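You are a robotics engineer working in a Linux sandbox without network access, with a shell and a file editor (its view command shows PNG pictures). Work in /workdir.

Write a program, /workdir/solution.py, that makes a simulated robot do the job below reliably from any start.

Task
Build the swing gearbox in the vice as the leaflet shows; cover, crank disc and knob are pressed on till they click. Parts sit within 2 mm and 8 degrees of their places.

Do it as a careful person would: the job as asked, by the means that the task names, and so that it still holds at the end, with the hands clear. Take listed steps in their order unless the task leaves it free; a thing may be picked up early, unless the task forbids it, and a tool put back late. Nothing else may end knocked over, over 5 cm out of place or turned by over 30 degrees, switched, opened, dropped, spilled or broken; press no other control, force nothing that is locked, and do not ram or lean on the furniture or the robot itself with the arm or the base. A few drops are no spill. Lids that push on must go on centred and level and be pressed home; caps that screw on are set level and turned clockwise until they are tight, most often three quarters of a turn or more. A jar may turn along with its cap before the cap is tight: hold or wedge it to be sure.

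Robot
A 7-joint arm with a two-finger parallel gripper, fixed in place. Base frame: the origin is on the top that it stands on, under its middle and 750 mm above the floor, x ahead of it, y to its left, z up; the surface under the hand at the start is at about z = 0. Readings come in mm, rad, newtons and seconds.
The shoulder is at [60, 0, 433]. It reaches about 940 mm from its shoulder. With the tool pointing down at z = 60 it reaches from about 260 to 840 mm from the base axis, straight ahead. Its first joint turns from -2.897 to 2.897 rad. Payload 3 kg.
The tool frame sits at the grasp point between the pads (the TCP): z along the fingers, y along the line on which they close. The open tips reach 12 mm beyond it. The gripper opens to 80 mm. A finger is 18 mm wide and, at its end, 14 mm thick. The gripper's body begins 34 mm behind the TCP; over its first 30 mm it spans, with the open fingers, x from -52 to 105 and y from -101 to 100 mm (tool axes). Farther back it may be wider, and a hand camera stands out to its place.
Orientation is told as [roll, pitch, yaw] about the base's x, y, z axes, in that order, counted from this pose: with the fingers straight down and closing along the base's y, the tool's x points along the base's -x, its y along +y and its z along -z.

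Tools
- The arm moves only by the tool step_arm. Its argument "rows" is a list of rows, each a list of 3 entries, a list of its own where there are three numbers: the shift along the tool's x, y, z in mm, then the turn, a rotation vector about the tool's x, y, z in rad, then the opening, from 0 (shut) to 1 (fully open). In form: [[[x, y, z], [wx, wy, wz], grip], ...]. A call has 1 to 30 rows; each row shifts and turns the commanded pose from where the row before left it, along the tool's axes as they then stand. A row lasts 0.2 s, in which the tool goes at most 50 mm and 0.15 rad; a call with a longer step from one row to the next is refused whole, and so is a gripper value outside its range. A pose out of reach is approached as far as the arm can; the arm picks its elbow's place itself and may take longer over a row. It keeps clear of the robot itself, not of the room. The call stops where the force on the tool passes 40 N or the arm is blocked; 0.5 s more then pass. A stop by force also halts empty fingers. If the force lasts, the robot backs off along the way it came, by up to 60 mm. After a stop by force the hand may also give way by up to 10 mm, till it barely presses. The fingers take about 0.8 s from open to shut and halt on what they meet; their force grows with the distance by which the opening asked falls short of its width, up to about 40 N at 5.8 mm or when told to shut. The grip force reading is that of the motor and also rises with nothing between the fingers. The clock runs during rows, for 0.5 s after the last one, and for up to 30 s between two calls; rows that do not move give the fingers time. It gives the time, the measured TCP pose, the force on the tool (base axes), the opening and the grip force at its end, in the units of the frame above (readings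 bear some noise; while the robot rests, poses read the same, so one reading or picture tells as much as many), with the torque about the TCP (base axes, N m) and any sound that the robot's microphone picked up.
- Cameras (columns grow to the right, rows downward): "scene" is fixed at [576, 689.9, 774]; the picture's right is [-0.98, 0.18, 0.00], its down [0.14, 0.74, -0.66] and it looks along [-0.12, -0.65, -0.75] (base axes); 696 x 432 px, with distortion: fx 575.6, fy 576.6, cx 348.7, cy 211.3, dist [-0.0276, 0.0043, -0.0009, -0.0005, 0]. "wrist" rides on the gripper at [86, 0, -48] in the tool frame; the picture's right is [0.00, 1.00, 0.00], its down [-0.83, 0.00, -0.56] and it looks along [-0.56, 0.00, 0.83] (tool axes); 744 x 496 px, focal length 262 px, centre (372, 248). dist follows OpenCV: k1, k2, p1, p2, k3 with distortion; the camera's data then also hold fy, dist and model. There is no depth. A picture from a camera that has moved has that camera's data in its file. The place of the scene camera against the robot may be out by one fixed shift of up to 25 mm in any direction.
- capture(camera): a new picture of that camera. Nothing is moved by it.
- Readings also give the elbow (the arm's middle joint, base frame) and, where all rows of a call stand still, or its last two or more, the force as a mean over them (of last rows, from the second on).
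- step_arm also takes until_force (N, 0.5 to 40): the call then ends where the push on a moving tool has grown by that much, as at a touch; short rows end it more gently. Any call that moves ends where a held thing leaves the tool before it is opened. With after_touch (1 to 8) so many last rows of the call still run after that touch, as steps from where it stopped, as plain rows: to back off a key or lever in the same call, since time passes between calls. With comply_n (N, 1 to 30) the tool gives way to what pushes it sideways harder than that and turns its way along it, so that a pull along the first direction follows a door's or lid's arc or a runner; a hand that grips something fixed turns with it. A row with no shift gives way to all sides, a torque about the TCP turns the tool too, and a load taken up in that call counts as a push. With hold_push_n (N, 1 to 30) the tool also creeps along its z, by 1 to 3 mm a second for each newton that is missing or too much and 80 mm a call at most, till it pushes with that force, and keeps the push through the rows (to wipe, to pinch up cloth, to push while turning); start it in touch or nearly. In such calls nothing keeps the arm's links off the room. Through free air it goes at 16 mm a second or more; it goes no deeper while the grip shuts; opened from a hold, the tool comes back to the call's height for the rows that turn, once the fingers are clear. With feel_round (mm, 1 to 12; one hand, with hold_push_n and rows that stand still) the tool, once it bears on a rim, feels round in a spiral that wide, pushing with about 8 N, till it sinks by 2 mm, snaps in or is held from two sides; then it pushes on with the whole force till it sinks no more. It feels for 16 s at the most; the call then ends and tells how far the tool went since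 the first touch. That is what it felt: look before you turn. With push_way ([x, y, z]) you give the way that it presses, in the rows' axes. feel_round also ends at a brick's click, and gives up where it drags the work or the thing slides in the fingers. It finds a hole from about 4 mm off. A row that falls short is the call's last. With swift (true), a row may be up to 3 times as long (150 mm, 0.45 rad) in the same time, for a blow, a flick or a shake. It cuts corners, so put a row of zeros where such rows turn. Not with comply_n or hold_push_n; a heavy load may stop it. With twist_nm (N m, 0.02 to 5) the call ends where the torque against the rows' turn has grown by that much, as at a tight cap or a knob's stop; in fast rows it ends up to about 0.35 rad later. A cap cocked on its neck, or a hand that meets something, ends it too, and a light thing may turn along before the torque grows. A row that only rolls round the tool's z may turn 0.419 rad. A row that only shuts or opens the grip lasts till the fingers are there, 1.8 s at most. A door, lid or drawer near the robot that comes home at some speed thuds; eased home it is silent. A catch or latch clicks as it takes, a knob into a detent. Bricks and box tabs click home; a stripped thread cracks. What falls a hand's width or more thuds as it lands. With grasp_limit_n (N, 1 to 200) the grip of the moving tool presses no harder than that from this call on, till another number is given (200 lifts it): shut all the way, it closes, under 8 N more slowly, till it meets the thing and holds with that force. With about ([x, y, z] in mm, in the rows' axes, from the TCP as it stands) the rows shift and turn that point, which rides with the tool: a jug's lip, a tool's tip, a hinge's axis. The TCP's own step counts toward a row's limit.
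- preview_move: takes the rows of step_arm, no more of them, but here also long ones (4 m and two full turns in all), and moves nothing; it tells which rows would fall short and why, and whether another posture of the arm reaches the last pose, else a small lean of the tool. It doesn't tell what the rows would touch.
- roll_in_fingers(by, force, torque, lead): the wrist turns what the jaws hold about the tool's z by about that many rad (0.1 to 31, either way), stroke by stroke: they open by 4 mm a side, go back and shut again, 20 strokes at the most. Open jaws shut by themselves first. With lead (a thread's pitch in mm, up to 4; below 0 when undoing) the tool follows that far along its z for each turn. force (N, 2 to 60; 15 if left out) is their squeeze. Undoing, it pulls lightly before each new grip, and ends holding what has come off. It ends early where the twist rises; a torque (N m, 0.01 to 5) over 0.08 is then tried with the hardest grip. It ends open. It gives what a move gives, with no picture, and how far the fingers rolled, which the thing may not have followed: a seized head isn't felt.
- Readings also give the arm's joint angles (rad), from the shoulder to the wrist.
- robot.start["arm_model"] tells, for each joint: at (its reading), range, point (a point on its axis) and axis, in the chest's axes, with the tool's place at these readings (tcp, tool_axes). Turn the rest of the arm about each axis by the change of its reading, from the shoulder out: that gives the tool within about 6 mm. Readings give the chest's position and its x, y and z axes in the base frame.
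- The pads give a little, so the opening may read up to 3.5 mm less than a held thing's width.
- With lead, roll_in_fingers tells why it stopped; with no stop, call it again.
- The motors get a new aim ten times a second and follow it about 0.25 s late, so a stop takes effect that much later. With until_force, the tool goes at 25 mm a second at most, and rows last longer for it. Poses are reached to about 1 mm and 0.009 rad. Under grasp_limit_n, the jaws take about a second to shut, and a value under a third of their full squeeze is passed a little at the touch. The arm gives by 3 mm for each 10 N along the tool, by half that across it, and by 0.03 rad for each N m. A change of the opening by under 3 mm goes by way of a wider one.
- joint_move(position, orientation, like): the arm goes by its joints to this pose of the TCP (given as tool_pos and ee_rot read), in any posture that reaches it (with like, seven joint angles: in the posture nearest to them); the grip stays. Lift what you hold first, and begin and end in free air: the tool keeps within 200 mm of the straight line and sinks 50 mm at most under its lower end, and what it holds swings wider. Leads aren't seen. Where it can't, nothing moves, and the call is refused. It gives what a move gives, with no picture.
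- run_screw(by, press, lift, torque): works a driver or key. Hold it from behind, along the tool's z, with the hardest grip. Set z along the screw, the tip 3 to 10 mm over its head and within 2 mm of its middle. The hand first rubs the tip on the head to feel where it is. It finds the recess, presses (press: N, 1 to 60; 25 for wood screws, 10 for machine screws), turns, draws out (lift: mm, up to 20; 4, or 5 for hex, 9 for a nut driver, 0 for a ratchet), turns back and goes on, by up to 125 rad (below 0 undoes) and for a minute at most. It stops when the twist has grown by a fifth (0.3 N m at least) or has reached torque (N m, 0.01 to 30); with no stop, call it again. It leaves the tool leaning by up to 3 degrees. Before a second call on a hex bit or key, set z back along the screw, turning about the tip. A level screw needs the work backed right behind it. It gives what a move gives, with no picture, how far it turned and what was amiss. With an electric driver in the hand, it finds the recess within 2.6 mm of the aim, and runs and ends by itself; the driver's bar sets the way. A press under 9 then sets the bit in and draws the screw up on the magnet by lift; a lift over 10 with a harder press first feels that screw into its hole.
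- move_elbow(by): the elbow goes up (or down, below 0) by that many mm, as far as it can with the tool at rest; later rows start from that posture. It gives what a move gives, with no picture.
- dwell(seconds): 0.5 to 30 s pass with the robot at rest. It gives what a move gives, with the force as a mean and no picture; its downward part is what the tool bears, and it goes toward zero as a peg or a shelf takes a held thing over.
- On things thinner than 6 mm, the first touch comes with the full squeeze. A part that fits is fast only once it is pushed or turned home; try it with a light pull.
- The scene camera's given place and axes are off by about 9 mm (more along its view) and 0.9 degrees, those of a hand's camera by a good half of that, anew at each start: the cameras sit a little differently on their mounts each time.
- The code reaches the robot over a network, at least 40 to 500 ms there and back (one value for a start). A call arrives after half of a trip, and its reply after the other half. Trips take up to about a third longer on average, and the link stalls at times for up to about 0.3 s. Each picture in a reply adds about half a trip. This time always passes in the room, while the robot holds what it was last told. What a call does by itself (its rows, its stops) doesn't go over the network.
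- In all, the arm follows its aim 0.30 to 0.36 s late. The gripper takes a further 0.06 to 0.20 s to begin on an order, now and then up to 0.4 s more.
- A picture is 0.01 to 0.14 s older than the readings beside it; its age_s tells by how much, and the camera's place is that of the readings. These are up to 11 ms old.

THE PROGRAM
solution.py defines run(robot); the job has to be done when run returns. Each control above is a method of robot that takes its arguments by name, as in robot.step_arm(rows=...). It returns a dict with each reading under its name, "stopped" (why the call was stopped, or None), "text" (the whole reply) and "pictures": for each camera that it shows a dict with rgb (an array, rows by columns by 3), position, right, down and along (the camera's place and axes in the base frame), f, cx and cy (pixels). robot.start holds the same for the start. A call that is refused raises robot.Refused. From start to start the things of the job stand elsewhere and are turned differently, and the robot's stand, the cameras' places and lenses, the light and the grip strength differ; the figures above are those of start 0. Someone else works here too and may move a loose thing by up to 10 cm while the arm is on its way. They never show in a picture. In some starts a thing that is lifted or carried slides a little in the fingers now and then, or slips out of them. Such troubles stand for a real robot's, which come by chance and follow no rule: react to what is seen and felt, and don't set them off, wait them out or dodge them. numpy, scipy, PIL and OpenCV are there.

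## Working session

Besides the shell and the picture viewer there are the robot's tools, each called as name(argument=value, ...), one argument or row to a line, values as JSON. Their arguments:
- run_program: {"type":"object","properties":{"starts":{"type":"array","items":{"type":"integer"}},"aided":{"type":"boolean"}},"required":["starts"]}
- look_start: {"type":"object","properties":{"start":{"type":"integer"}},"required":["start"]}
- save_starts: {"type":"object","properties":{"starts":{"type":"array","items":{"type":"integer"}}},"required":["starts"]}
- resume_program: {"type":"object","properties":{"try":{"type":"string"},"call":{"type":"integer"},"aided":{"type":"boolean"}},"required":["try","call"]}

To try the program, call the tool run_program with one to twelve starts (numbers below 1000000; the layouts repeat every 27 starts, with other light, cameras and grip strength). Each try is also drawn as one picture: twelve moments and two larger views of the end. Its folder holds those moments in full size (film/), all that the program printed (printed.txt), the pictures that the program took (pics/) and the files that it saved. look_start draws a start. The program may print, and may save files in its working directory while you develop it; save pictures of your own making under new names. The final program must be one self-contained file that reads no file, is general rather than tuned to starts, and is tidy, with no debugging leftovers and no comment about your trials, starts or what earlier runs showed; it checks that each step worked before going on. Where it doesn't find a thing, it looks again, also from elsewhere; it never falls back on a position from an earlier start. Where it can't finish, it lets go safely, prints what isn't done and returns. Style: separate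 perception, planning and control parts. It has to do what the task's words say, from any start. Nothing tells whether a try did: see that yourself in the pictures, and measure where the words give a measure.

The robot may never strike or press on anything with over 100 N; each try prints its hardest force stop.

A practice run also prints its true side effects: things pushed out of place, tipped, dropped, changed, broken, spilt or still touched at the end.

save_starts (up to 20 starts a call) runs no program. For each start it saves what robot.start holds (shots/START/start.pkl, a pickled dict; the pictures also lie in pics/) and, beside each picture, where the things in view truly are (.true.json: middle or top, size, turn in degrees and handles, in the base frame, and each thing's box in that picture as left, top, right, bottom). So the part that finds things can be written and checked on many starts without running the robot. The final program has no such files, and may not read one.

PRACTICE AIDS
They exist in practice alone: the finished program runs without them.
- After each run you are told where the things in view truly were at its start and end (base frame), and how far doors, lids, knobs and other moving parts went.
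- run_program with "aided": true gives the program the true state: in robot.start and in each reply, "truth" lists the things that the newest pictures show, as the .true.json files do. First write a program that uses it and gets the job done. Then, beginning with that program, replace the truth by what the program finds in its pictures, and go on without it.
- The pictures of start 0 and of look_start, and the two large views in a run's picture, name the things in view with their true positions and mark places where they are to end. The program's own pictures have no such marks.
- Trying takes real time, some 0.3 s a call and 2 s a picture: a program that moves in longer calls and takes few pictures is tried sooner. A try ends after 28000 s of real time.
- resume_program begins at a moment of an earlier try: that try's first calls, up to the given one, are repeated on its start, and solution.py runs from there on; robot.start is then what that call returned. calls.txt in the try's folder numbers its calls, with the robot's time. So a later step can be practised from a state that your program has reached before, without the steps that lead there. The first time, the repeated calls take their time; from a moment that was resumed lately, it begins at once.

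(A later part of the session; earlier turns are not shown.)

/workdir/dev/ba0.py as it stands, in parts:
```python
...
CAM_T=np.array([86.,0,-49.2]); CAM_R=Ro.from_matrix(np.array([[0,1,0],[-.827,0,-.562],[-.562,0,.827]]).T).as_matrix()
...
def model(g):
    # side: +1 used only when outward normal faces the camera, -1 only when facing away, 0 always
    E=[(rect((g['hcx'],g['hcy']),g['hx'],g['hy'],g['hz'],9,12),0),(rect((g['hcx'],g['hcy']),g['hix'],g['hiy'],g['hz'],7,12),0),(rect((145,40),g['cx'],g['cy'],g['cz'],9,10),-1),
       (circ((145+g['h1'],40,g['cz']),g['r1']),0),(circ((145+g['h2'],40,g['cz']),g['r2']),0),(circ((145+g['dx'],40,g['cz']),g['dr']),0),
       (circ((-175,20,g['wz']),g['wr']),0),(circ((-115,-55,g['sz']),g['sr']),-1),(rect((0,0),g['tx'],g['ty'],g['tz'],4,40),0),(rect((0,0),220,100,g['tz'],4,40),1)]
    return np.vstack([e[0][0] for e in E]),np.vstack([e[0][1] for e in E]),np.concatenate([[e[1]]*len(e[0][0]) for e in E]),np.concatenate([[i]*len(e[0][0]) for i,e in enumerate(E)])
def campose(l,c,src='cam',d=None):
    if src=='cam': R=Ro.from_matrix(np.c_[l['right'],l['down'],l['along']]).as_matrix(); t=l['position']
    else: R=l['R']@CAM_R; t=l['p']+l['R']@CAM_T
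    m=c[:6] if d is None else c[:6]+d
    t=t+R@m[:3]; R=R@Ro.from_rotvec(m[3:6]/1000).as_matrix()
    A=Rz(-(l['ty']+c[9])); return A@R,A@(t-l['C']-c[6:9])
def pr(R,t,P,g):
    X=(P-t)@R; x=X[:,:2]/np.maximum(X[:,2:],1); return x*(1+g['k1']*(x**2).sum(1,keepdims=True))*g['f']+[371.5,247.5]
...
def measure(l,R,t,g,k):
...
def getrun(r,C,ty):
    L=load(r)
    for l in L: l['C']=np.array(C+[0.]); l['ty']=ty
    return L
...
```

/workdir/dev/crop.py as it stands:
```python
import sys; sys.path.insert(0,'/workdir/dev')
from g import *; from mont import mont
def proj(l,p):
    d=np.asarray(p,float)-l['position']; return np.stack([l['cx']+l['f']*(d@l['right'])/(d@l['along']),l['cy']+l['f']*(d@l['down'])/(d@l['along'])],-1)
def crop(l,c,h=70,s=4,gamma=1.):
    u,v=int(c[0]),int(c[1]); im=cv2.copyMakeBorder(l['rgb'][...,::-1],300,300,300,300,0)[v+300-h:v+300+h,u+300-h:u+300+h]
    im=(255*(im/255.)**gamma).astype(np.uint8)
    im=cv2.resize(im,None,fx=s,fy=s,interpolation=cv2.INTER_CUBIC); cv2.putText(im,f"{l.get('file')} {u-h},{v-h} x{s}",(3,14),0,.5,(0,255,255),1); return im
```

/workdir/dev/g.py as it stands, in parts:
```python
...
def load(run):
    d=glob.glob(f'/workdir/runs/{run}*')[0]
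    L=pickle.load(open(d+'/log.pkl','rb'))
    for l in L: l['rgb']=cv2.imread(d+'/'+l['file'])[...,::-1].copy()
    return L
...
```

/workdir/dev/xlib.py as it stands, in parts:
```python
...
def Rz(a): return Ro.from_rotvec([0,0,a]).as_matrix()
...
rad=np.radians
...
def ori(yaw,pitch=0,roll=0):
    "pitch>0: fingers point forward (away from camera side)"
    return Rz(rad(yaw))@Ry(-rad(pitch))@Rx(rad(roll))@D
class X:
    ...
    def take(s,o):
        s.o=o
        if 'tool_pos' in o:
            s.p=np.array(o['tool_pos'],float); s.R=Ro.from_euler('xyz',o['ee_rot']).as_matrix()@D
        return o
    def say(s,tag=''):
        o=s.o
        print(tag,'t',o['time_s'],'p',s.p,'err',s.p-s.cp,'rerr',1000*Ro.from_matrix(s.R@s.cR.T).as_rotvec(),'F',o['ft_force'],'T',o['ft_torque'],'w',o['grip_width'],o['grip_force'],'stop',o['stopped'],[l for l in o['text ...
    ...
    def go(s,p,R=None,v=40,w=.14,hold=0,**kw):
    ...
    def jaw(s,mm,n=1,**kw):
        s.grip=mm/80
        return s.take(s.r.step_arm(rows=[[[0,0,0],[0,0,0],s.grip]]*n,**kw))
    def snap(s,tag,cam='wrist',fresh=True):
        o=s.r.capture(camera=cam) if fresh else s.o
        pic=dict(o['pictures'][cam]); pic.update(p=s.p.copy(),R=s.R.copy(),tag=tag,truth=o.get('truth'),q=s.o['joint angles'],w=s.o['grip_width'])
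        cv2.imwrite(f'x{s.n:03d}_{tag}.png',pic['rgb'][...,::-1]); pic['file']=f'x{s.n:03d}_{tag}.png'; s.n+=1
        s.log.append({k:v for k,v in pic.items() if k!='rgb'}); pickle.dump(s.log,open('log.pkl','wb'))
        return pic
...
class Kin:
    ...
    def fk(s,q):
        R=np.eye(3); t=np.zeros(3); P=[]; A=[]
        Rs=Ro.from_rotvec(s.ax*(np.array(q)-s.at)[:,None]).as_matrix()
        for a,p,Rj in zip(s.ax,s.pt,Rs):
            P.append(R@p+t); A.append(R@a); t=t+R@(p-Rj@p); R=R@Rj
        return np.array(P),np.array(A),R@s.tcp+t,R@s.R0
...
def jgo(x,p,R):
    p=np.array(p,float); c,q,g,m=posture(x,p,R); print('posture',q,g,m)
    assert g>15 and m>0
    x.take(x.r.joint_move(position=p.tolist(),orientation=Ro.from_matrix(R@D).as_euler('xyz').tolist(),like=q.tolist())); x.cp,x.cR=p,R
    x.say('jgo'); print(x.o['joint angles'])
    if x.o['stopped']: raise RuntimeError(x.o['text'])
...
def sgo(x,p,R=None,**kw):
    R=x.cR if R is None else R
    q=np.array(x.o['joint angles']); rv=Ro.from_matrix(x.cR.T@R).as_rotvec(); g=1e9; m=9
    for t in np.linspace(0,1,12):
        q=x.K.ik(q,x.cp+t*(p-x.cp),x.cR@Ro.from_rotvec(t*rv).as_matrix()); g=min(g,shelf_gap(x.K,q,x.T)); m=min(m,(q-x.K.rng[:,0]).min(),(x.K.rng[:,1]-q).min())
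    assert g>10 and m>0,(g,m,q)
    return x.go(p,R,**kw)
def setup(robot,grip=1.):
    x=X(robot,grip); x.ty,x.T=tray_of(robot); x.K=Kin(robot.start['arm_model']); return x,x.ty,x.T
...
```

View /workdir/v/a.png

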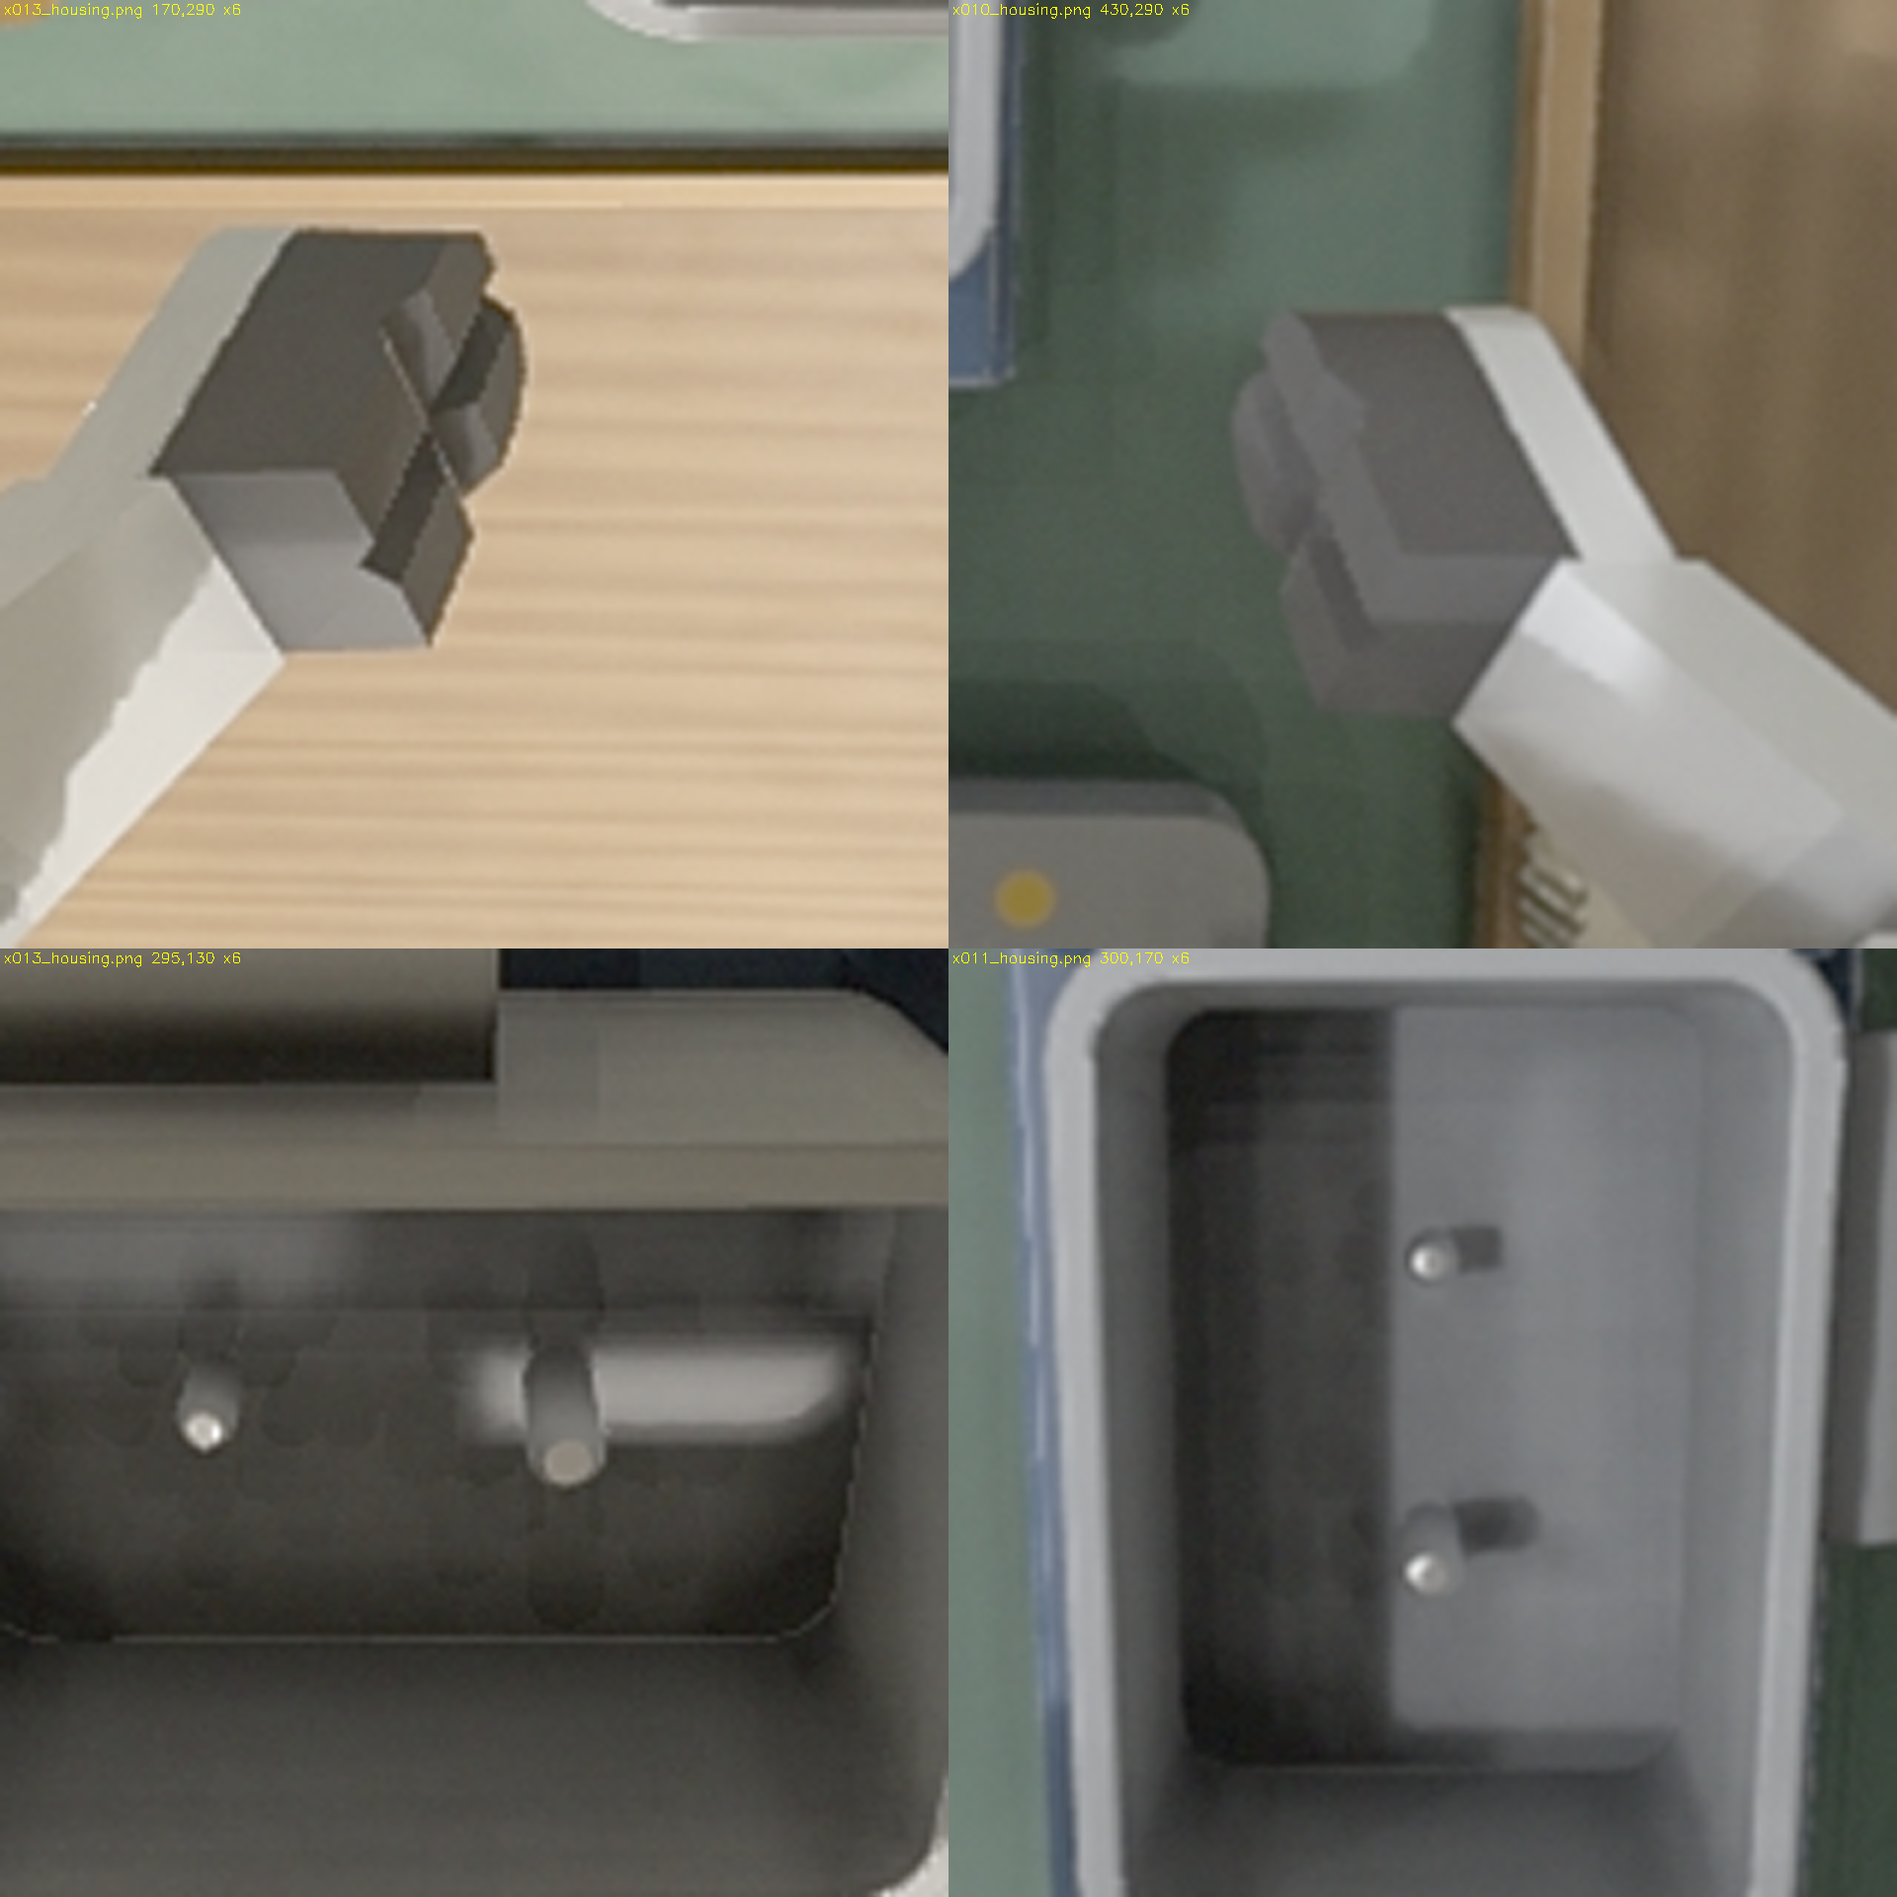

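```bash
cd /workdir; cat > dev/ba2.py <<'E'
from ba0 import *
from xlib import Kin
runs=[getrun('007_start11',[540.94,166.17],-135),getrun('007_start25',[540.94,166.17],-135),getrun('007_start12',[450,265],0)]
C,G=pickle.load(open('/workdir/dev/ba1.pkl','rb'))
P=model(G)[0]
for r,L in enumerate(runs):
    K=Kin(pickle.load(open(f'/workdir/shots/{[11,25,12][r]}/start.pkl','rb'))['arm_model'])
    for l in L:
        i,u,n=measure(l,*campose(l,C[r]),G,2)
        R=Ro.from_matrix(np.c_[l['right'],l['down'],l['along']]).as_matrix()
        Rt=R@CAM_R.T; pt=l['position']-Rt@CAM_T
        _,_,pf,Rf=K.fk(l['q'])
        s=f"{l['tag']:8s} tool-cam {l['p']-pt} {1000*Ro.from_matrix(l['R']@Rt.T).as_rotvec()} fk-cam {pf-pt} {1000*Ro.from_matrix(Rf@Rt.T).as_rotvec()}"
        if len(i)>100:
            c=C[r].copy(); c[6:]=0
            R0,t0=campose(l,c)
            x=least_squares(lambda x:((pr(Ro.from_rotvec(x[3:]/1000).as_matrix()@R0,t0+x[:3],P[i],G)-u)*n).sum(1),np.zeros(6),loss='cauchy',f_scale=.3)
            A=Rz(l['ty']); w=A@x.x[3:]
            s+=f" true-cam {A@x.x[:3]+np.cross(w/1000,pt-l['position'])} {w}"
        print(s)
    print()
def hit(r,j,u,v,ax,val):
    R,t=campose(runs[r][j],C[r]); d=R@[(u-371.5)/262.1,(v-247.5)/262.1,1]; return t+d*(val-t[ax])/d[ax]
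z=lambda X,Y:(295+(X+.5)/6-.5,130+(Y-960+.5)/6-.5)
print('pin tops',hit(2,13,*z(206,1447),1,0),hit(2,13,*z(574,1478),1,0),'floor',hit(2,13,*z(400,1658),1,-22),hit(2,13,*z(865,1450),0,33))
print('pin w',hit(2,13,*z(533,1460),1,0),hit(2,13,*z(612,1460),1,0),hit(2,13,*z(180,1425),1,0),hit(2,13,*z(241,1425),1,0))
c=C[2]; Rm=CAM_R@Ro.from_rotvec(c[3:6]/1000).as_matrix(); tm=CAM_T+CAM_R@c[:3]
for nm,X,Y,ax,val in[('top in',335,477,1,-40.1),('top out',150,480,0,9),('back top',436,655,1,-40.1),('groove a',378,548,1,-40.1),('groove b',402,590,1,-40.1),('groove bottom',364,572,0,0),('tip',486,236,1,-40.1),('tip o',300,233,0,7),('tip oo',222,232,0,7),('xgroove',385,325,0,9),('xg a',428,293,1,-40.1),('kn',50,483,0,9)]:
    d=Rm@[(170+X/6-.4-371.5)/262.1,(290+Y/6-.4-247.5)/262.1,1]; print(nm,tm+d*(val-tm[ax])/d[ax])
E
python dev/ba2.py
```

```text
cal      tool-cam [-0.23 -0.4  -0.1 ] [-0.98  1.1   0.72] fk-cam [-0.17 -0.11  0.32] [-1.17  0.82  0.59] true-cam [-0.2  -0.21 -0.11] [-1.32 -0.88  2.01]
cal      tool-cam [-0.2   0.06  0.27] [-1.85  0.36 -1.3 ] fk-cam [-0.19 -0.29  0.47] [-0.6   1.4  -1.42] true-cam [-0.03 -0.23  0.34] [-0.88  0.25  1.82]
cal      tool-cam [ 0.32 -0.25 -0.04] [-1.54  1.21 -0.08] fk-cam [ 0.29 -0.79 -0.04] [-1.08  0.64 -2.76] true-cam [ 0.16 -0.5  -0.26] [ 0.69 -0.48  1.61]
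cal      tool-cam [ 0.11 -0.42 -0.19] [-0.78  1.49  0.01] fk-cam [-0.21  1.05  0.5 ] [ 0.36 -1.16  1.06] true-cam [ 0.01 -0.16 -0.23] [-0.93  1.91  2.27]
cal      tool-cam [ 0.06 -0.53  0.  ] [-1.48  0.87 -0.09] fk-cam [ 0.   -0.4  -0.02] [-1.25  0.58 -0.48] true-cam [ 0.13 -0.29 -0.14] [-1.91 -0.42  1.96]
disc     tool-cam [ 0.09 -0.18  0.06] [-0.49 -2.79 -0.44] fk-cam [-0.06 -1.04 -0.37] [-1.59 -1.36 -2.02]
disc     tool-cam [-0.02 -0.15  0.21] [ 0.09  0.75 -1.78] fk-cam [1.03 0.2  0.57] [ 0.14 -1.78 -0.79]
disc     tool-cam [-0.12 -0.32  0.05] [-1.15  1.31 -0.96] fk-cam [-0.24 -0.12 -0.04] [-0.6   0.88 -1.24]

cal      tool-cam [ 0.24 -0.41  0.08] [ 0.05 -0.98 -1.06] fk-cam [-0.34 -0.87 -0.12] [-0.39  0.35 -0.89] true-cam [ 0.03 -0.    0.36] [-0.54 -1.01  0.13]
cal      tool-cam [ 0.11 -0.44 -0.13] [ 0.31  0.69 -1.83] fk-cam [-0.1  -0.73 -0.17] [ 0.29  0.59 -1.53] true-cam [ 0.18 -0.41  0.32] [1.44 0.59 0.22]
cal      tool-cam [ 0.06 -0.27  0.03] [ 0.04 -0.68 -0.4 ] fk-cam [-0.03 -0.49 -0.11] [ 0.48 -0.63 -1.09] true-cam [-0.12 -0.46  0.31] [ 1.1  -1.52 -0.24]
cal      tool-cam [ 0.06 -0.64  0.14] [ 0.62 -1.64 -1.73] fk-cam [ 0.48 -0.09  0.63] [ 1.9  -2.27 -1.53] true-cam [ 0.04 -0.37  0.35] [ 0.4  -0.56  0.47]
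cal      tool-cam [ 0.26 -0.46  0.03] [-0.21 -1.37 -0.99] fk-cam [-0.1  -0.43  0.26] [ 1.06 -0.06 -1.52] true-cam [ 0.22 -0.18  0.39] [-0.53 -0.54 -0.51]
gear     tool-cam [-0.07 -0.43 -0.02] [ 1.   -0.74 -0.26] fk-cam [-0.81 -0.06 -0.7 ] [ 0.64  0.67 -0.46]
gear     tool-cam [ 0.09 -0.38 -0.14] [0.59 0.67 0.07] fk-cam [ 0.19 -1.41 -0.75] [-0.46  0.15 -2.39]
gear     tool-cam [ 0.13 -0.31  0.22] [-0.11 -0.88 -1.43] fk-cam [-0.   -0.37  0.11] [ 0.9  -0.27 -0.74]
gear     tool-cam [-0.09 -0.31  0.08] [ 1.62  0.72 -0.04] fk-cam [-0.31 -0.88 -0.47] [-0.06  0.8  -0.68]
knob     tool-cam [0.14 0.04 0.24] [-0.04  1.58 -1.52] fk-cam [-0.32 -0.   -0.05] [-0.37  0.53 -0.02]
shaft    tool-cam [ 0.19 -0.37  0.02] [ 0.35 -1.21  0.12] fk-cam [-0.02 -0.3   0.5 ] [ 1.56 -0.31 -2.09]
spring   tool-cam [ 0.03 -0.32  0.29] [-0.04  0.86  0.54] fk-cam [ 0.49 -0.15  0.93] [ 1.18 -1.24 -0.35]
wheel    tool-cam [ 0.04 -0.26  0.22] [ 1.27 -0.72 -1.63] fk-cam [-0.2   0.32  0.33] [ 1.69 -0.23 -0.36]
washer   tool-cam [ 0.08 -0.45 -0.11] [ 0.73  0.41 -0.65] fk-cam [ 0.82 -0.83  0.4 ] [ 0.44 -0.23 -2.03]
cover    tool-cam [ 0.02 -0.21 -0.12] [-0.07 -0.05 -2.13] fk-cam [ 0.72 -0.44  0.61] [ 0.66 -2.13 -1.58] true-cam [ 0.01 -0.07  0.44] [-2.37 -2.5  -1.08]
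cover    tool-cam [ 0.07 -0.51 -0.03] [ 0.28  0.76 -0.84] fk-cam [-0.05 -0.41  0.13] [ 0.48 -0.09 -1.27] true-cam [ 0.06 -0.17  0.25] [ 0.05 -0.82 -0.25]

cal      tool-cam [ 0.19 -0.47 -0.13] [ 0.88  0.92 -0.5 ] fk-cam [-0.28 -0.31 -0.1 ] [0.57 0.84 2.01] true-cam [ 0.17 -0.33  0.18] [ 2.54  0.21 -0.02]
cal      tool-cam [ 0.11 -0.42  0.02] [ 0.62 -0.44 -1.02] fk-cam [-0.29 -0.22 -0.01] [ 1.43  0.55 -1.02] true-cam [-0.22 -0.14  0.  ] [ 1.54 -1.11 -0.11]
cal      tool-cam [ 0.15 -0.34  0.16] [-0.1  -0.31 -1.01] fk-cam [ 0.41 -0.01  0.47] [ 0.91 -1.03  0.08] true-cam [ 0.02 -0.03  0.36] [ 1.03 -0.03 -0.22]
cal      tool-cam [ 0.3  -0.37  0.32] [ 1.35 -0.46 -0.75] fk-cam [0.94 0.07 0.55] [ 2.43 -1.65  0.02] true-cam [ 0.11 -0.21  0.16] [ 1.78  0.06 -0.28]
cal      tool-cam [ 0.24 -0.73  0.08] [ 0.43 -0.11 -1.29] fk-cam [ 0.04 -0.57  0.34] [ 0.69  0.55 -0.37] true-cam [-0.11 -0.28  0.33] [ 2.01 -0.33  0.99]
disc     tool-cam [-0.1  -0.28  0.07] [ 2.08  0.   -1.81] fk-cam [-0.47  0.06 -0.37] [1.39 1.28 0.26]
disc     tool-cam [ 0.28 -0.41 -0.43] [ 1.83  0.37 -0.62] fk-cam [ 0.12 -1.54 -0.5 ] [ 0.82  0.25 -3.46]
gear     tool-cam [ 0.45 -0.45 -0.3 ] [ 1.78  0.92 -0.49] fk-cam [ 0.43  0.01 -0.38] [1.81 0.58 0.86]
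gear     tool-cam [ 0.26 -0.31 -0.15] [ 1.75 -0.53 -0.97] fk-cam [ 0.3  -0.33  0.16] [ 1.5  -0.13  0.05]
gear     tool-cam [ 0.05 -0.1  -0.27] [ 1.97 -0.44 -1.05] fk-cam [ 0.45 -0.83 -0.12] [ 1.3  -0.14 -2.95]
cover    tool-cam [0.16 0.02 0.01] [ 1.01  0.72 -1.14] fk-cam [ 0.02 -0.48 -0.35] [ 0.83  1.28 -1.8 ] true-cam [0.09 0.11 0.23] [2.06 3.38 0.51]
shaft    tool-cam [ 0.02 -0.35 -0.19] [ 3.03 -0.2  -0.03] fk-cam [-0.51 -0.14 -0.09] [2.21 0.44 0.21]
housing  tool-cam [ 0.36 -0.47 -0.05] [ 2.53 -0.44 -1.77] fk-cam [ 0.13 -0.69 -0.23] [ 1.22  0.67 -2.63]
housing  tool-cam [ 0.05 -0.37  0.25] [ 0.61 -0.39 -1.85] fk-cam [ 0.55 -0.56  0.  ] [ 1.2  -0.69 -2.02] true-cam [0.01 0.05 0.29] [ 1.48  0.85 -0.83]

pin tops [-12.86   0.    39.55] [11.13  0.   44.23] floor [ -0.89 -22.    31.62] [33.   -4.51 31.15]
pin w [ 8.63  0.   41.65] [13.75  0.   41.7 ] [-15.08   0.    36.15] [-10.94  -0.    36.19]
top in [  8.91 -40.1   -5.08]
top out [  9.   -49.16  -5.25]
back top [ -8.85 -40.1   -4.89]
groove a [  2.07 -40.1   -4.86]
groove b [ -2.16 -40.1   -4.8 ]
groove bottom [  0.  -41.4  -5. ]
tip [  5.55 -40.1   12.33]
tip o [  7.   -50.37  11.43]
tip oo [  7.   -55.03  11.53]
xgroove [  9.   -41.37   3.62]
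xg a [  8.62 -40.1    5.96]
kn [  9.   -54.04  -5.39]
```

```bash
cd /workdir; cat > dev/e1.py <<'E'
def run(robot):
    x,ty,T=setup(robot)
    R=ori(ty+90); jgo(x,T(-115,-55,120),R)
    def show(tag,p): print(tag,'t',x.o['time_s'],'to goal',x.p-p,'to cmd',x.p-x.cp,'rerr',1000*Ro.from_matrix(x.R@R.T).as_rotvec())
    for p in(T(-115,-55,70),T(11,0,110),T(11,0,85)):
        x.go(p,R); show('move',p)
        x.take(robot.dwell(seconds=1)); show('  dwell',p)
        x.go(x.cp,R,hold=2); show('  hold',p)
        for i in range(4):
            x.go(x.cp+p-x.p,R); show('  corr',p)
        x.go(x.cp+[0,0,40])
    p=x.cp.copy()
    for i in range(8): p=p-[0,0,3]; x.go(p,R); show('down',p)
    for i in range(3): p=p-[0,0,4]; x.go(p,R,v=1,until_force=3); show('down uf',p)
    for i in range(8): p=p+[.2,0,0]; x.go(p,R); show('x+',p)
    for i in range(8): p=p+[0,-.2,0]; x.go(p,R); show('y-',p)
    for i in range(6): p=p+[0,.2,0]; x.go(p,R); show('y+',p)
    for w in(30,20,19,17,0,2):
        x.jaw(w); x.say('jaw %s'%w)
    x.snap('shut')
    print(x.o['text'])
E
cat dev/xlib.py dev/e1.py > solution.py
```

```text
(no output)
```

run_program(
  starts=[0],
  aided=true,
)

```text
start 0: the program ran to its end; ended at 79 s after 65 calls; force stops 0; side effects: none; picture: runs/008_start0/film.png
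truly, at the start (base frame, mm): thrust washer middle [583.0, 286.0, 20.0], turned -135.0 degrees; crank gear middle [351.0, 190.0, 21.0], turned -141.0 degrees; clutch shaft middle [626.0, 244.0, 42.0], turned -135.0 degrees; worm wheel middle [679.0, 276.0, 20.0], turned -135.0 degrees; clutch spring middle [665.0, 205.0, 20.0], turned -135.0 degrees; gearbox cover middle [467.0, 35.0, 21.0], turned -135.0 degrees; crank disc middle [631.0, 165.0, 16.0], turned -175.0 degrees; pull knob middle [521.0, 326.0, 11.0], turned -154.0 degrees; gearbox housing middle [535.0, 160.0, 35.0], turned -135.0 degrees; gearbox tray middle [541.0, 166.0, 11.0], turned -135.0 degrees
truly, at the end (base frame, mm): thrust washer middle [583.0, 286.0, 20.0], turned -135.0 degrees; crank gear middle [351.0, 190.0, 21.0], turned -141.0 degrees; clutch shaft middle [626.0, 244.0, 42.0], turned -135.0 degrees; worm wheel middle [679.0, 276.0, 20.0], turned -135.0 degrees; clutch spring middle [665.0, 205.0, 20.0], turned -135.0 degrees; gearbox cover middle [467.0, 35.0, 21.0], turned -135.0 degrees; crank disc middle [631.0, 165.0, 16.0], turned -175.0 degrees; pull knob middle [521.0, 326.0, 11.0], turned -154.0 degrees; gearbox housing middle [535.0, 160.0, 35.0], turned -135.0 degrees; gearbox tray middle [541.0, 166.0, 11.0], turned -135.0 degrees; gearbox leaflet middle [657.0, -90.0, 133.0], turned -127.0 degrees
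 [0.36 1.12 0.4 ] to cmd [0.36 1.12 0.4 ] rerr [-4.24  1.41  0.39]
y- t 58.4 to goal [ 0.06  0.42 -0.7 ] to cmd [ 0.06  0.42 -0.7 ] rerr [-4.24  1.41  0.39]
y- t 59.5 to goal [ 0.06  0.62 -0.6 ] to cmd [ 0.06  0.62 -0.6 ] rerr [-4.24  1.41  0.39]
y- t 60.6 to goal [-0.04  0.52  0.3 ] to cmd [-0.04  0.52  0.3 ] rerr [-4.24  1.41  0.39]
y- t 61.7 to goal [-0.14  0.72  0.2 ] to cmd [-0.14  0.72  0.2 ] rerr [-4.24  1.41  0.39]
y- t 62.8 to goal [-0.04  0.02  0.1 ] to cmd [-0.04  0.02  0.1 ] rerr [-4.24  1.41  0.39]
y- t 63.9 to goal [-0.14  0.22  0.1 ] to cmd [-0.14  0.22  0.1 ] rerr [-4.24  1.41  0.39]
y+ t 65.0 to goal [-0.14  0.02  0.1 ] to cmd [-0.14  0.02  0.1 ] rerr [-4.24  1.41  0.39]
y+ t 66.1 to goal [-0.84  1.12  0.3 ] to cmd [-0.84  1.12  0.3 ] rerr [-4.24  1.41  0.39]
y+ t 67.2 to goal [-0.94  0.92  0.3 ] to cmd [-0.94  0.92  0.3 ] rerr [-4.24  1.41  0.39]
y+ t 68.2 to goal [-1.14 -0.08  0.2 ] to cmd [-1.14 -0.08  0.2 ] rerr [-4.24  1.41  0.39]
y+ t 69.3 to goal [-1.14 -0.28  0.2 ] to cmd [-1.14 -0.28  0.2 ] rerr [-4.24  1.41  0.39]
y+ t 70.5 to goal [-0.94  0.32  0.1 ] to cmd [-0.94  0.32  0.1 ] rerr [-4.24  1.41  0.39]
jaw 30 t 71.9 p [533.7 158.2  89.2] err [-0.84  0.62  1.  ] rerr [-2.83 -0.    0.4 ] F [-0.8, 0.3, 0.0] T [0.02, 0.0, -0.02] w 29.7 0.0 stop None []
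jaw 20 t 73.2 p [533.6 158.2  89.1] err [-0.94  0.62  0.9 ] rerr [-2.83 -0.    0.4 ] F [0.1, -0.3, 0.1] T [0.02, -0.02, 0.01] w 19.6 0.0 stop None []
jaw 19 t 74.3 p [533.6 158.2  89.1] err [-0.94  0.62  0.9 ] rerr [-2.83 -0.    0.4 ] F [-0.1, -0.2, 0.0] T [0.01, -0.02, -0.03] w 19.6 0.1 stop None []
jaw 17 t 76.1 p [533.6 158.1  89.1] err [-0.94  0.52  0.9 ] rerr [-2.83 -0.    0.4 ] F [-0.3, 0.2, -0.9] T [-0.03, 0.03, -0.01] w 16.8 0.0 stop None []
jaw 0 t 77.6 p [533.6 158.1  89.1] err [-0.94  0.52  0.9 ] rerr [-2.83 -0.    0.4 ] F [0.5, 0.6, -1.2] T [0.04, -0.01, -0.01] w 0.0 30.9 stop None []
jaw 2 t 78.9 p [533.6 158.1  89. ] err [-0.94  0.52  0.8 ] rerr [-2.83 -0.    0.4 ] F [0.0, -0.3, -0.6] T [0.0, -0.01, -0.02] w 1.8 0.1 stop None []
time_s: 78.9
tool_pos: [533.6, 158.1, 89.0]
ee_rot: [-0.002, -0.002, -0.785]
ft_force: [0.0, -0.3, -0.6]
mean force: [-0.13, -0.14, -0.01]
ft_torque: [0.0, -0.01, -0.02]
grip_width: 1.8
grip_force: 0.1
joint angles: [0.351, 0.585, -0.021, 2.325, 0.04, 0.234, 1.079]
elbow: [290.8, 83.1, 651.4]
joints allow a turn about the tool's z of: [1.745, -5.585]
chest position: [0.1, 0.2, 433.0]
chest axes: [[1.0, 0.0, 0.0], [0.0, 1.0, 0.0], [0.0, 0.0, 1.0]]
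```

```bash
cd /workdir; cat runs/008*/printed.txt | head -66
```

```text
posture [ 0.5   0.66  0.    2.   -0.    0.47  1.29] 82.26350386122868 0.7916155880944669
jgo t 2.0 p [583.7 285.6 120. ] err [ 0.03 -0.42  0.  ] rerr [-2.83  2.83 -0.6 ] F [0.2, -0.2, 0.4] T [0.03, 0.0, -0.01] w 80.1 0.0 stop None []
[0.508, 0.665, -0.009, 2.0, 0.007, 0.48, 1.281]
move t 3.3 to goal [-0.07 -1.12 -0.9 ] to cmd [-0.07 -1.12 -0.9 ] rerr [-2.83  0.   -0.6 ]
  dwell t 5.0 to goal [-0.47 -1.02 -1.2 ] to cmd [-0.47 -1.02 -1.2 ] rerr [-4.24  1.42 -0.61]
  hold t 6.5 to goal [-0.47 -1.02 -1.2 ] to cmd [-0.47 -1.02 -1.2 ] rerr [-4.24  1.42 -0.61]
  corr t 7.6 to goal [-0.07  0.28 -0.3 ] to cmd [-0.55 -0.75 -1.5 ] rerr [-4.24  1.42 -0.61]
  corr t 8.7 to goal [-0.17  0.18  1.4 ] to cmd [-0.72 -0.57 -0.1 ] rerr [-4.24  1.42 -0.61]
  corr t 9.8 to goal [-0.27  0.18  0.3 ] to cmd [-0.99 -0.39  0.2 ] rerr [-4.24  1.42 -0.61]
  corr t 10.9 to goal [-0.27  0.18  0.3 ] to cmd [-1.26 -0.21  0.5 ] rerr [-4.24  1.42 -0.61]
move t 13.7 to goal [-0.67  1.96 -0.7 ] to cmd [-0.67  1.96 -0.7 ] rerr [0.  0.  2.4]
  dwell t 15.4 to goal [-0.97  1.86 -0.9 ] to cmd [-0.97  1.86 -0.9 ] rerr [-4.24  1.41  0.39]
  hold t 16.9 to goal [-0.87  1.86 -0.9 ] to cmd [-0.87  1.86 -0.9 ] rerr [-4.24  1.41  0.39]
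  corr t 18.0 to goal [-0.37 -0.24  0.3 ] to cmd [-1.24  1.63 -0.6 ] rerr [-2.83 -0.    0.4 ]
  corr t 19.1 to goal [ 0.73 -0.64  0.1 ] to cmd [-0.5   0.99 -0.5 ] rerr [-4.24  1.41  0.39]
  corr t 20.2 to goal [-0.27 -0.24  0.1 ] to cmd [-0.77  0.75 -0.4 ] rerr [-4.24  1.41  0.39]
  corr t 21.3 to goal [ 0.63 -0.64  0.  ] to cmd [-0.14  0.12 -0.4 ] rerr [-4.24  1.41  0.39]
move t 23.7 to goal [ 0.73 -0.04  3.4 ] to cmd [ 0.73 -0.04  3.4 ] rerr [-2.83  2.83  0.4 ]
  dwell t 25.5 to goal [ 0.53 -0.04  3.5 ] to cmd [ 0.53 -0.04  3.5 ] rerr [-4.24  1.41  0.39]
  hold t 27.0 to goal [ 0.53 -0.04  3.5 ] to cmd [ 0.53 -0.04  3.5 ] rerr [-4.24  1.41  0.39]
  corr t 28.1 to goal [-0.17  0.26 -1.7 ] to cmd [0.36 0.23 1.8 ] rerr [-3.54  0.7   1.4 ]
  corr t 29.2 to goal [-0.37 -0.14 -0.1 ] to cmd [-0.    0.09  1.7 ] rerr [-4.24  1.41  0.39]
  corr t 30.3 to goal [ 0.53 -0.04 -0.9 ] to cmd [0.53 0.05 0.8 ] rerr [-4.24  1.41  0.39]
  corr t 31.4 to goal [-0.27  0.16 -0.1 ] to cmd [0.26 0.22 0.7 ] rerr [-4.24  1.41  1.39]
down t 33.5 to goal [ 0.46  2.12 -0.8 ] to cmd [ 0.46  2.12 -0.8 ] rerr [-2.83  1.41  0.4 ]
down t 34.6 to goal [-0.14  1.22  0.  ] to cmd [-0.14  1.22  0.  ] rerr [-2.83  1.41  0.4 ]
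down t 35.7 to goal [-0.04  1.12  0.1 ] to cmd [-0.04  1.12  0.1 ] rerr [-2.12  0.71  0.4 ]
down t 36.8 to goal [-0.34  0.62 -1.1 ] to cmd [-0.34  0.62 -1.1 ] rerr [-2.83  1.41  0.4 ]
down t 37.9 to goal [-1.14  0.72 -0.1 ] to cmd [-1.14  0.72 -0.1 ] rerr [-2.83  1.41  0.4 ]
down t 39.0 to goal [-0.34  0.52 -0.3 ] to cmd [-0.34  0.52 -0.3 ] rerr [-2.83  1.41  0.4 ]
down t 40.1 to goal [-0.04  1.32  0.9 ] to cmd [-0.04  1.32  0.9 ] rerr [-3.54  0.7   1.4 ]
down t 41.2 to goal [-0.04  1.22  1.  ] to cmd [-0.04  1.22  1.  ] rerr [-2.83 -0.    0.4 ]
down uf t 42.9 to goal [-0.14  1.12  0.7 ] to cmd [-0.14  1.12  0.7 ] rerr [-3.54  0.71  0.4 ]
down uf t 44.6 to goal [ 0.76 -0.18 -0.3 ] to cmd [ 0.76 -0.18 -0.3 ] rerr [-3.54  0.71  0.4 ]
down uf t 46.3 to goal [-0.24 -0.58  0.3 ] to cmd [-0.24 -0.58  0.3 ] rerr [-3.54  0.71  0.4 ]
x+ t 47.4 to goal [-0.54  0.62 -0.9 ] to cmd [-0.54  0.62 -0.9 ] rerr [-3.54  0.7   2.4 ]
x+ t 48.5 to goal [-0.64  0.12  0.6 ] to cmd [-0.64  0.12  0.6 ] rerr [-2.83 -0.    0.4 ]
x+ t 49.6 to goal [0.36 0.12 0.6 ] to cmd [0.36 0.12 0.6 ] rerr [-4.24  1.41  0.39]
x+ t 50.7 to goal [0.26 0.12 0.6 ] to cmd [0.26 0.12 0.6 ] rerr [-4.24  1.41  0.39]
x+ t 51.8 to goal [0.06 0.12 0.6 ] to cmd [0.06 0.12 0.6 ] rerr [-4.24  1.41  0.39]
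x+ t 52.9 to goal [-0.14  0.12  0.6 ] to cmd [-0.14  0.12  0.6 ] rerr [-4.24  1.41  0.39]
x+ t 54.0 to goal [-0.34  0.12  0.6 ] to cmd [-0.34  0.12  0.6 ] rerr [-4.24  1.41  0.39]
x+ t 55.1 to goal [-0.54  0.12  0.6 ] to cmd [-0.54  0.12  0.6 ] rerr [-4.24  1.41  0.39]
y- t 56.2 to goal [0.36 0.92 0.3 ] to cmd [0.36 0.92 0.3 ] rerr [-4.24  1.41  0.39]
y- t 57.3 to goal [0.36 1.12 0.4 ] to cmd [0.36 1.12 0.4 ] rerr [-4.24  1.41  0.39]
y- t 58.4 to goal [ 0.06  0.42 -0.7 ] to cmd [ 0.06  0.42 -0.7 ] rerr [-4.24  1.41  0.39]
y- t 59.5 to goal [ 0.06  0.62 -0.6 ] to cmd [ 0.06  0.62 -0.6 ] rerr [-4.24  1.41  0.39]
y- t 60.6 to goal [-0.04  0.52  0.3 ] to cmd [-0.04  0.52  0.3 ] rerr [-4.24  1.41  0.39]
y- t 61.7 to goal [-0.14  0.72  0.2 ] to cmd [-0.14  0.72  0.2 ] rerr [-4.24  1.41  0.39]
y- t 62.8 to goal [-0.04  0.02  0.1 ] to cmd [-0.04  0.02  0.1 ] rerr [-4.24  1.41  0.39]
y- t 63.9 to goal [-0.14  0.22  0.1 ] to cmd [-0.14  0.22  0.1 ] rerr [-4.24  1.41  0.39]
y+ t 65.0 to goal [-0.14  0.02  0.1 ] to cmd [-0.14  0.02  0.1 ] rerr [-4.24  1.41  0.39]
y+ t 66.1 to goal [-0.84  1.12  0.3 ] to cmd [-0.84  1.12  0.3 ] rerr [-4.24  1.41  0.39]
y+ t 67.2 to goal [-0.94  0.92  0.3 ] to cmd [-0.94  0.92  0.3 ] rerr [-4.24  1.41  0.39]
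y+ t 68.2 to goal [-1.14 -0.08  0.2 ] to cmd [-1.14 -0.08  0.2 ] rerr [-4.24  1.41  0.39]
y+ t 69.3 to goal [-1.14 -0.28  0.2 ] to cmd [-1.14 -0.28  0.2 ] rerr [-4.24  1.41  0.39]
y+ t 70.5 to goal [-0.94  0.32  0.1 ] to cmd [-0.94  0.32  0.1 ] rerr [-4.24  1.41  0.39]
jaw 30 t 71.9 p [533.7 158.2  89.2] err [-0.84  0.62  1.  ] rerr [-2.83 -0.    0.4 ] F [-0.8, 0.3, 0.0] T [0.02, 0.0, -0.02] w 29.7 0.0 stop None []
jaw 20 t 73.2 p [533.6 158.2  89.1] err [-0.94  0.62  0.9 ] rerr [-2.83 -0.    0.4 ] F [0.1, -0.3, 0.1] T [0.02, -0.02, 0.01] w 19.6 0.0 stop None []
jaw 19 t 74.3 p [533.6 158.2  89.1] err [-0.94  0.62  0.9 ] rerr [-2.83 -0.    0.4 ] F [-0.1, -0.2, 0.0] T [0.01, -0.02, -0.03] w 19.6 0.1 stop None []
jaw 17 t 76.1 p [533.6 158.1  89.1] err [-0.94  0.52  0.9 ] rerr [-2.83 -0.    0.4 ] F [-0.3, 0.2, -0.9] T [-0.03, 0.03, -0.01] w 16.8 0.0 stop None []
jaw 0 t 77.6 p [533.6 158.1  89.1] err [-0.94  0.52  0.9 ] rerr [-2.83 -0.    0.4 ] F [0.5, 0.6, -1.2] T [0.04, -0.01, -0.01] w 0.0 30.9 stop None []
jaw 2 t 78.9 p [533.6 158.1  89. ] err [-0.94  0.52  0.8 ] rerr [-2.83 -0.    0.4 ] F [0.0, -0.3, -0.6] T [0.0, -0.01, -0.02] w 1.8 0.1 stop None []
time_s: 78.9
tool_pos: [533.6, 158.1, 89.0]
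ee_rot: [-0.002, -0.002, -0.785]
```

```bash
cd /workdir; cat >> dev/xlib.py <<'E'
def loc(x,p): return Rz(rad(-x.ty))@(np.array(p)-x.T(0,0,0))
def tell(x,tag,name=None):
    o=x.o; A=Rz(rad(-x.ty)); s=f"{tag} t={o['time_s']} p={loc(x,x.p)} F={A@o.get('mean force',o['ft_force'])} w={o['grip_width']} gf={o['grip_force']}"
    for t in o.get('truth') or []:
        if name and name in t['name']: s+=f" | {name} {loc(x,t['centre'])} tilt {t['tilt']} yaw {t['yaw']}"
    known=('time_s','tool_pos','ee_rot','ft_','grip_','joint','elbow','chest','mean f')
    print(s,[l[:150] for l in o['text'].split('\n') if not l.startswith(known)])
def fine(x,p,R=None,tol=.25,ztol=.7,n=12):
    R=x.cR if R is None else R
    if np.linalg.norm(p-x.cp)>2: sgo(x,p,R,v=15)
    for i in range(n):
        e=p-x.p
        if np.hypot(*e[:2])<tol and abs(e[2])<ztol: break
        x.go(x.cp+.7*e,R)
    return i
def down(x,dz,f=3,v=1.5,**kw):
    return x.go(x.cp-[0,0,dz],v=v,until_force=f,**kw)
def up(x,z): sgo(x,np.r_[x.cp[:2],z],v=15)
def pick(x,name,xy,tipz,w,yaw,f=20):
    T=x.T; R=ori(x.ty+yaw); jgo(x,T(*xy,125),R); x.jaw(w+10)
    fine(x,T(*xy,tipz+12.3+18),tol=1,ztol=2); down(x,18,4,4); n=fine(x,T(*xy,tipz+12.3)); tell(x,f'at {n}',name)
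    x.jaw(0,grasp_limit_n=f); tell(x,'shut',name)
    x.go(x.cp+[0,0,12],v=3); tell(x,'lift',name); up(x,125); x.snap(name); tell(x,'up',name)
E
cat > dev/e1.py <<'E'
def run(robot):
    x,ty,T=setup(robot)
    R=ori(ty+90); jgo(x,T(-115,-55,120),R)
    p=x.cp.copy()
    for d in([0,0,-3],[0,0,-3],[0,0,-3],[0,0,-10],[.5,0,0],[0,.5,0],[0,0,0]):
        p=p+d; x.take(robot.joint_move(position=p.tolist(),orientation=Ro.from_matrix(R@D).as_euler('xyz').tolist(),like=x.o['joint angles'])); x.cp=p; x.say('jm')
    pick(x,'washer',(-115,-55),17.5,16,90,12)
    sgo(x,T(10,0,100)); n=fine(x,T(10,0,78)); x.snap('w'); tell(x,f'over {n}','washer')
    for i in range(5):
        o=down(x,4.5); tell(x,'down','washer')
        if o['stopped']: break
    x.snap('w'); tell(x,'end','washer')
E
cat dev/xlib.py dev/e1.py > solution.py
```

```text
(no output)
```

run_program(
  starts=[0],
  aided=true,
)

```text
start 0: the program ran to its end; ended at 51 s after 40 calls; force stops 0; side effects: gb washer is still touched; gb housing is still touched; picture: runs/009_start0/film.png
truly, at the start (base frame, mm): thrust washer middle [583.0, 286.0, 20.0], turned -135.0 degrees; crank gear middle [351.0, 190.0, 21.0], turned -141.0 degrees; clutch shaft middle [626.0, 244.0, 42.0], turned -135.0 degrees; worm wheel middle [679.0, 276.0, 20.0], turned -135.0 degrees; clutch spring middle [665.0, 205.0, 20.0], turned -135.0 degrees; gearbox cover middle [467.0, 35.0, 21.0], turned -135.0 degrees; crank disc middle [631.0, 165.0, 16.0], turned -175.0 degrees; pull knob middle [521.0, 326.0, 11.0], turned -154.0 degrees; gearbox housing middle [535.0, 160.0, 35.0], turned -135.0 degrees; gearbox tray middle [541.0, 166.0, 11.0], turned -135.0 degrees
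truly, at the end (base frame, mm): thrust washer middle [533.0, 159.0, 46.0], turned -135.0 degrees; crank gear middle [351.0, 190.0, 21.0], turned -141.0 degrees; clutch shaft middle [626.0, 244.0, 42.0], turned -135.0 degrees; worm wheel middle [679.0, 276.0, 20.0], turned -135.0 degrees; clutch spring middle [665.0, 205.0, 20.0], turned -135.0 degrees; gearbox cover middle [467.0, 35.0, 21.0], turned -135.0 degrees; crank disc middle [631.0, 165.0, 16.0], turned -175.0 degrees; pull knob middle [521.0, 326.0, 11.0], turned -154.0 degrees; gearbox housing middle [535.0, 160.0, 35.0], turned -135.0 degrees; gearbox tray middle [541.0, 166.0, 11.0], turned -135.0 degrees; gearbox leaflet middle [657.0, -90.0, 133.0], turned -127.0 degrees
err [-0.17 -0.32  0.  ] rerr [-4.24  1.42 -0.61] F [-0.1, 0.1, -0.2] T [0.01, 0.0, 0.01] w 80.1 0.0 stop None []
jm t 5.3 p [583.5 285.9 110.9] err [-0.17 -0.12 -0.1 ] rerr [-4.24  1.42 -0.61] F [0.1, 0.4, -0.8] T [-0.02, 0.02, 0.03] w 80.1 0.1 stop None []
jm t 6.4 p [583.9 286.1 100.8] err [ 0.23  0.08 -0.2 ] rerr [-4.24  1.42 -0.61] F [-0.3, 1.2, -1.0] T [-0.01, 0.0, -0.01] w 80.1 0.0 stop None []
jm t 7.6 p [583.7 286.  100.7] err [-0.47 -0.02 -0.3 ] rerr [-4.24  1.42 -0.61] F [-0.2, 0.6, 0.5] T [0.01, 0.0, -0.02] w 80.1 0.0 stop None []
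jm t 8.7 p [583.7 286.9 100.6] err [-0.47  0.38 -0.4 ] rerr [-4.24  1.42 -0.61] F [-0.4, -0.6, 0.0] T [-0.03, -0.01, 0.03] w 80.1 0.1 stop None []
jm t 9.8 p [583.7 286.9 100.6] err [-0.47  0.38 -0.4 ] rerr [-4.24  1.42 -0.61] F [-0.1, 0.4, -0.5] T [-0.02, -0.03, -0.01] w 80.1 0.1 stop None []
posture [ 0.5   0.65  0.    2.01 -0.    0.48  1.29] 82.9268681381098 0.791615444832922
jgo t 11.1 p [583.8 286.  125.4] err [ 0.13 -0.02  0.4 ] rerr [-2.83  0.   -0.6 ] F [0.7, 0.7, 0.0] T [0.0, 0.04, -0.01] w 80.1 0.0 stop None []
[0.511, 0.653, -0.01, 2.005, 0.009, 0.485, 1.279]
at 2 t=20.1 p=[-115.    -54.82   30.5 ] F=[ 0.07  0.35 -0.4 ] w=25.9 gf=0.0 | washer [-114.51  -55.46   20.  ] tilt 0 yaw -135.0 []
shut t=22.0 p=[-114.93  -54.89   30.3 ] F=[-0.13  0.08 -0.06] w=15.2 gf=10.3 | washer [-114.51  -55.46   20.  ] tilt 1 yaw -135.0 []
lift t=23.7 p=[-115.14  -54.68   40.9 ] F=[0.21 0.21 0.2 ] w=15.2 gf=10.7 | washer [-115.22  -54.75   30.  ] tilt 1 yaw -135.0 []
up t=25.8 p=[-115.43  -53.55  124.2 ] F=[-0.35  0.49  1.2 ] w=15.2 gf=10.9 | washer [-115.22  -54.75  114.  ] tilt 1 yaw -135.0 []
over 11 t=42.4 p=[ 9.87 -0.23 78.7 ] F=[ 0.49  0.07 -0.3 ] w=15.2 gf=11.0 | washer [ 9.94 -0.31 68.  ] tilt 1 yaw -135.0 []
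down t=44.2 p=[10.01 -0.23 74.4 ] F=[-0.28 -0.57 -0.5 ] w=15.2 gf=11.2 | washer [ 9.94 -0.31 64.  ] tilt 1 yaw -135.0 []
down t=45.7 p=[10.65  0.4  68.5 ] F=[-0.42 -0.42  0.4 ] w=15.2 gf=11.4 | washer [10.65  0.4  58.  ] tilt 1 yaw -135.0 []
down t=47.2 p=[10.86  0.05 65.  ] F=[-1.41 -0.99  1.5 ] w=15.2 gf=10.3 | washer [11.36 -0.31 54.  ] tilt 1 yaw -135.0 []
down t=48.7 p=[10.51  0.68 59.8 ] F=[-0.21  0.92  0.2 ] w=15.2 gf=10.7 | washer [10.65  0.4  49.  ] tilt 1 yaw -135.0 []
down t=50.2 p=[10.44 -0.52 56.3 ] F=[-0.85 -0.42  2.3 ] w=15.2 gf=10.6 | washer [10.65 -1.01 46.  ] tilt 1 yaw -135.0 []
end t=50.2 p=[10.44 -0.52 56.3 ] F=[-0.85 -0.42  2.3 ] w=15.2 gf=10.6 | washer [10.65 -1.01 46.  ] tilt 1 yaw -135.0 []
```

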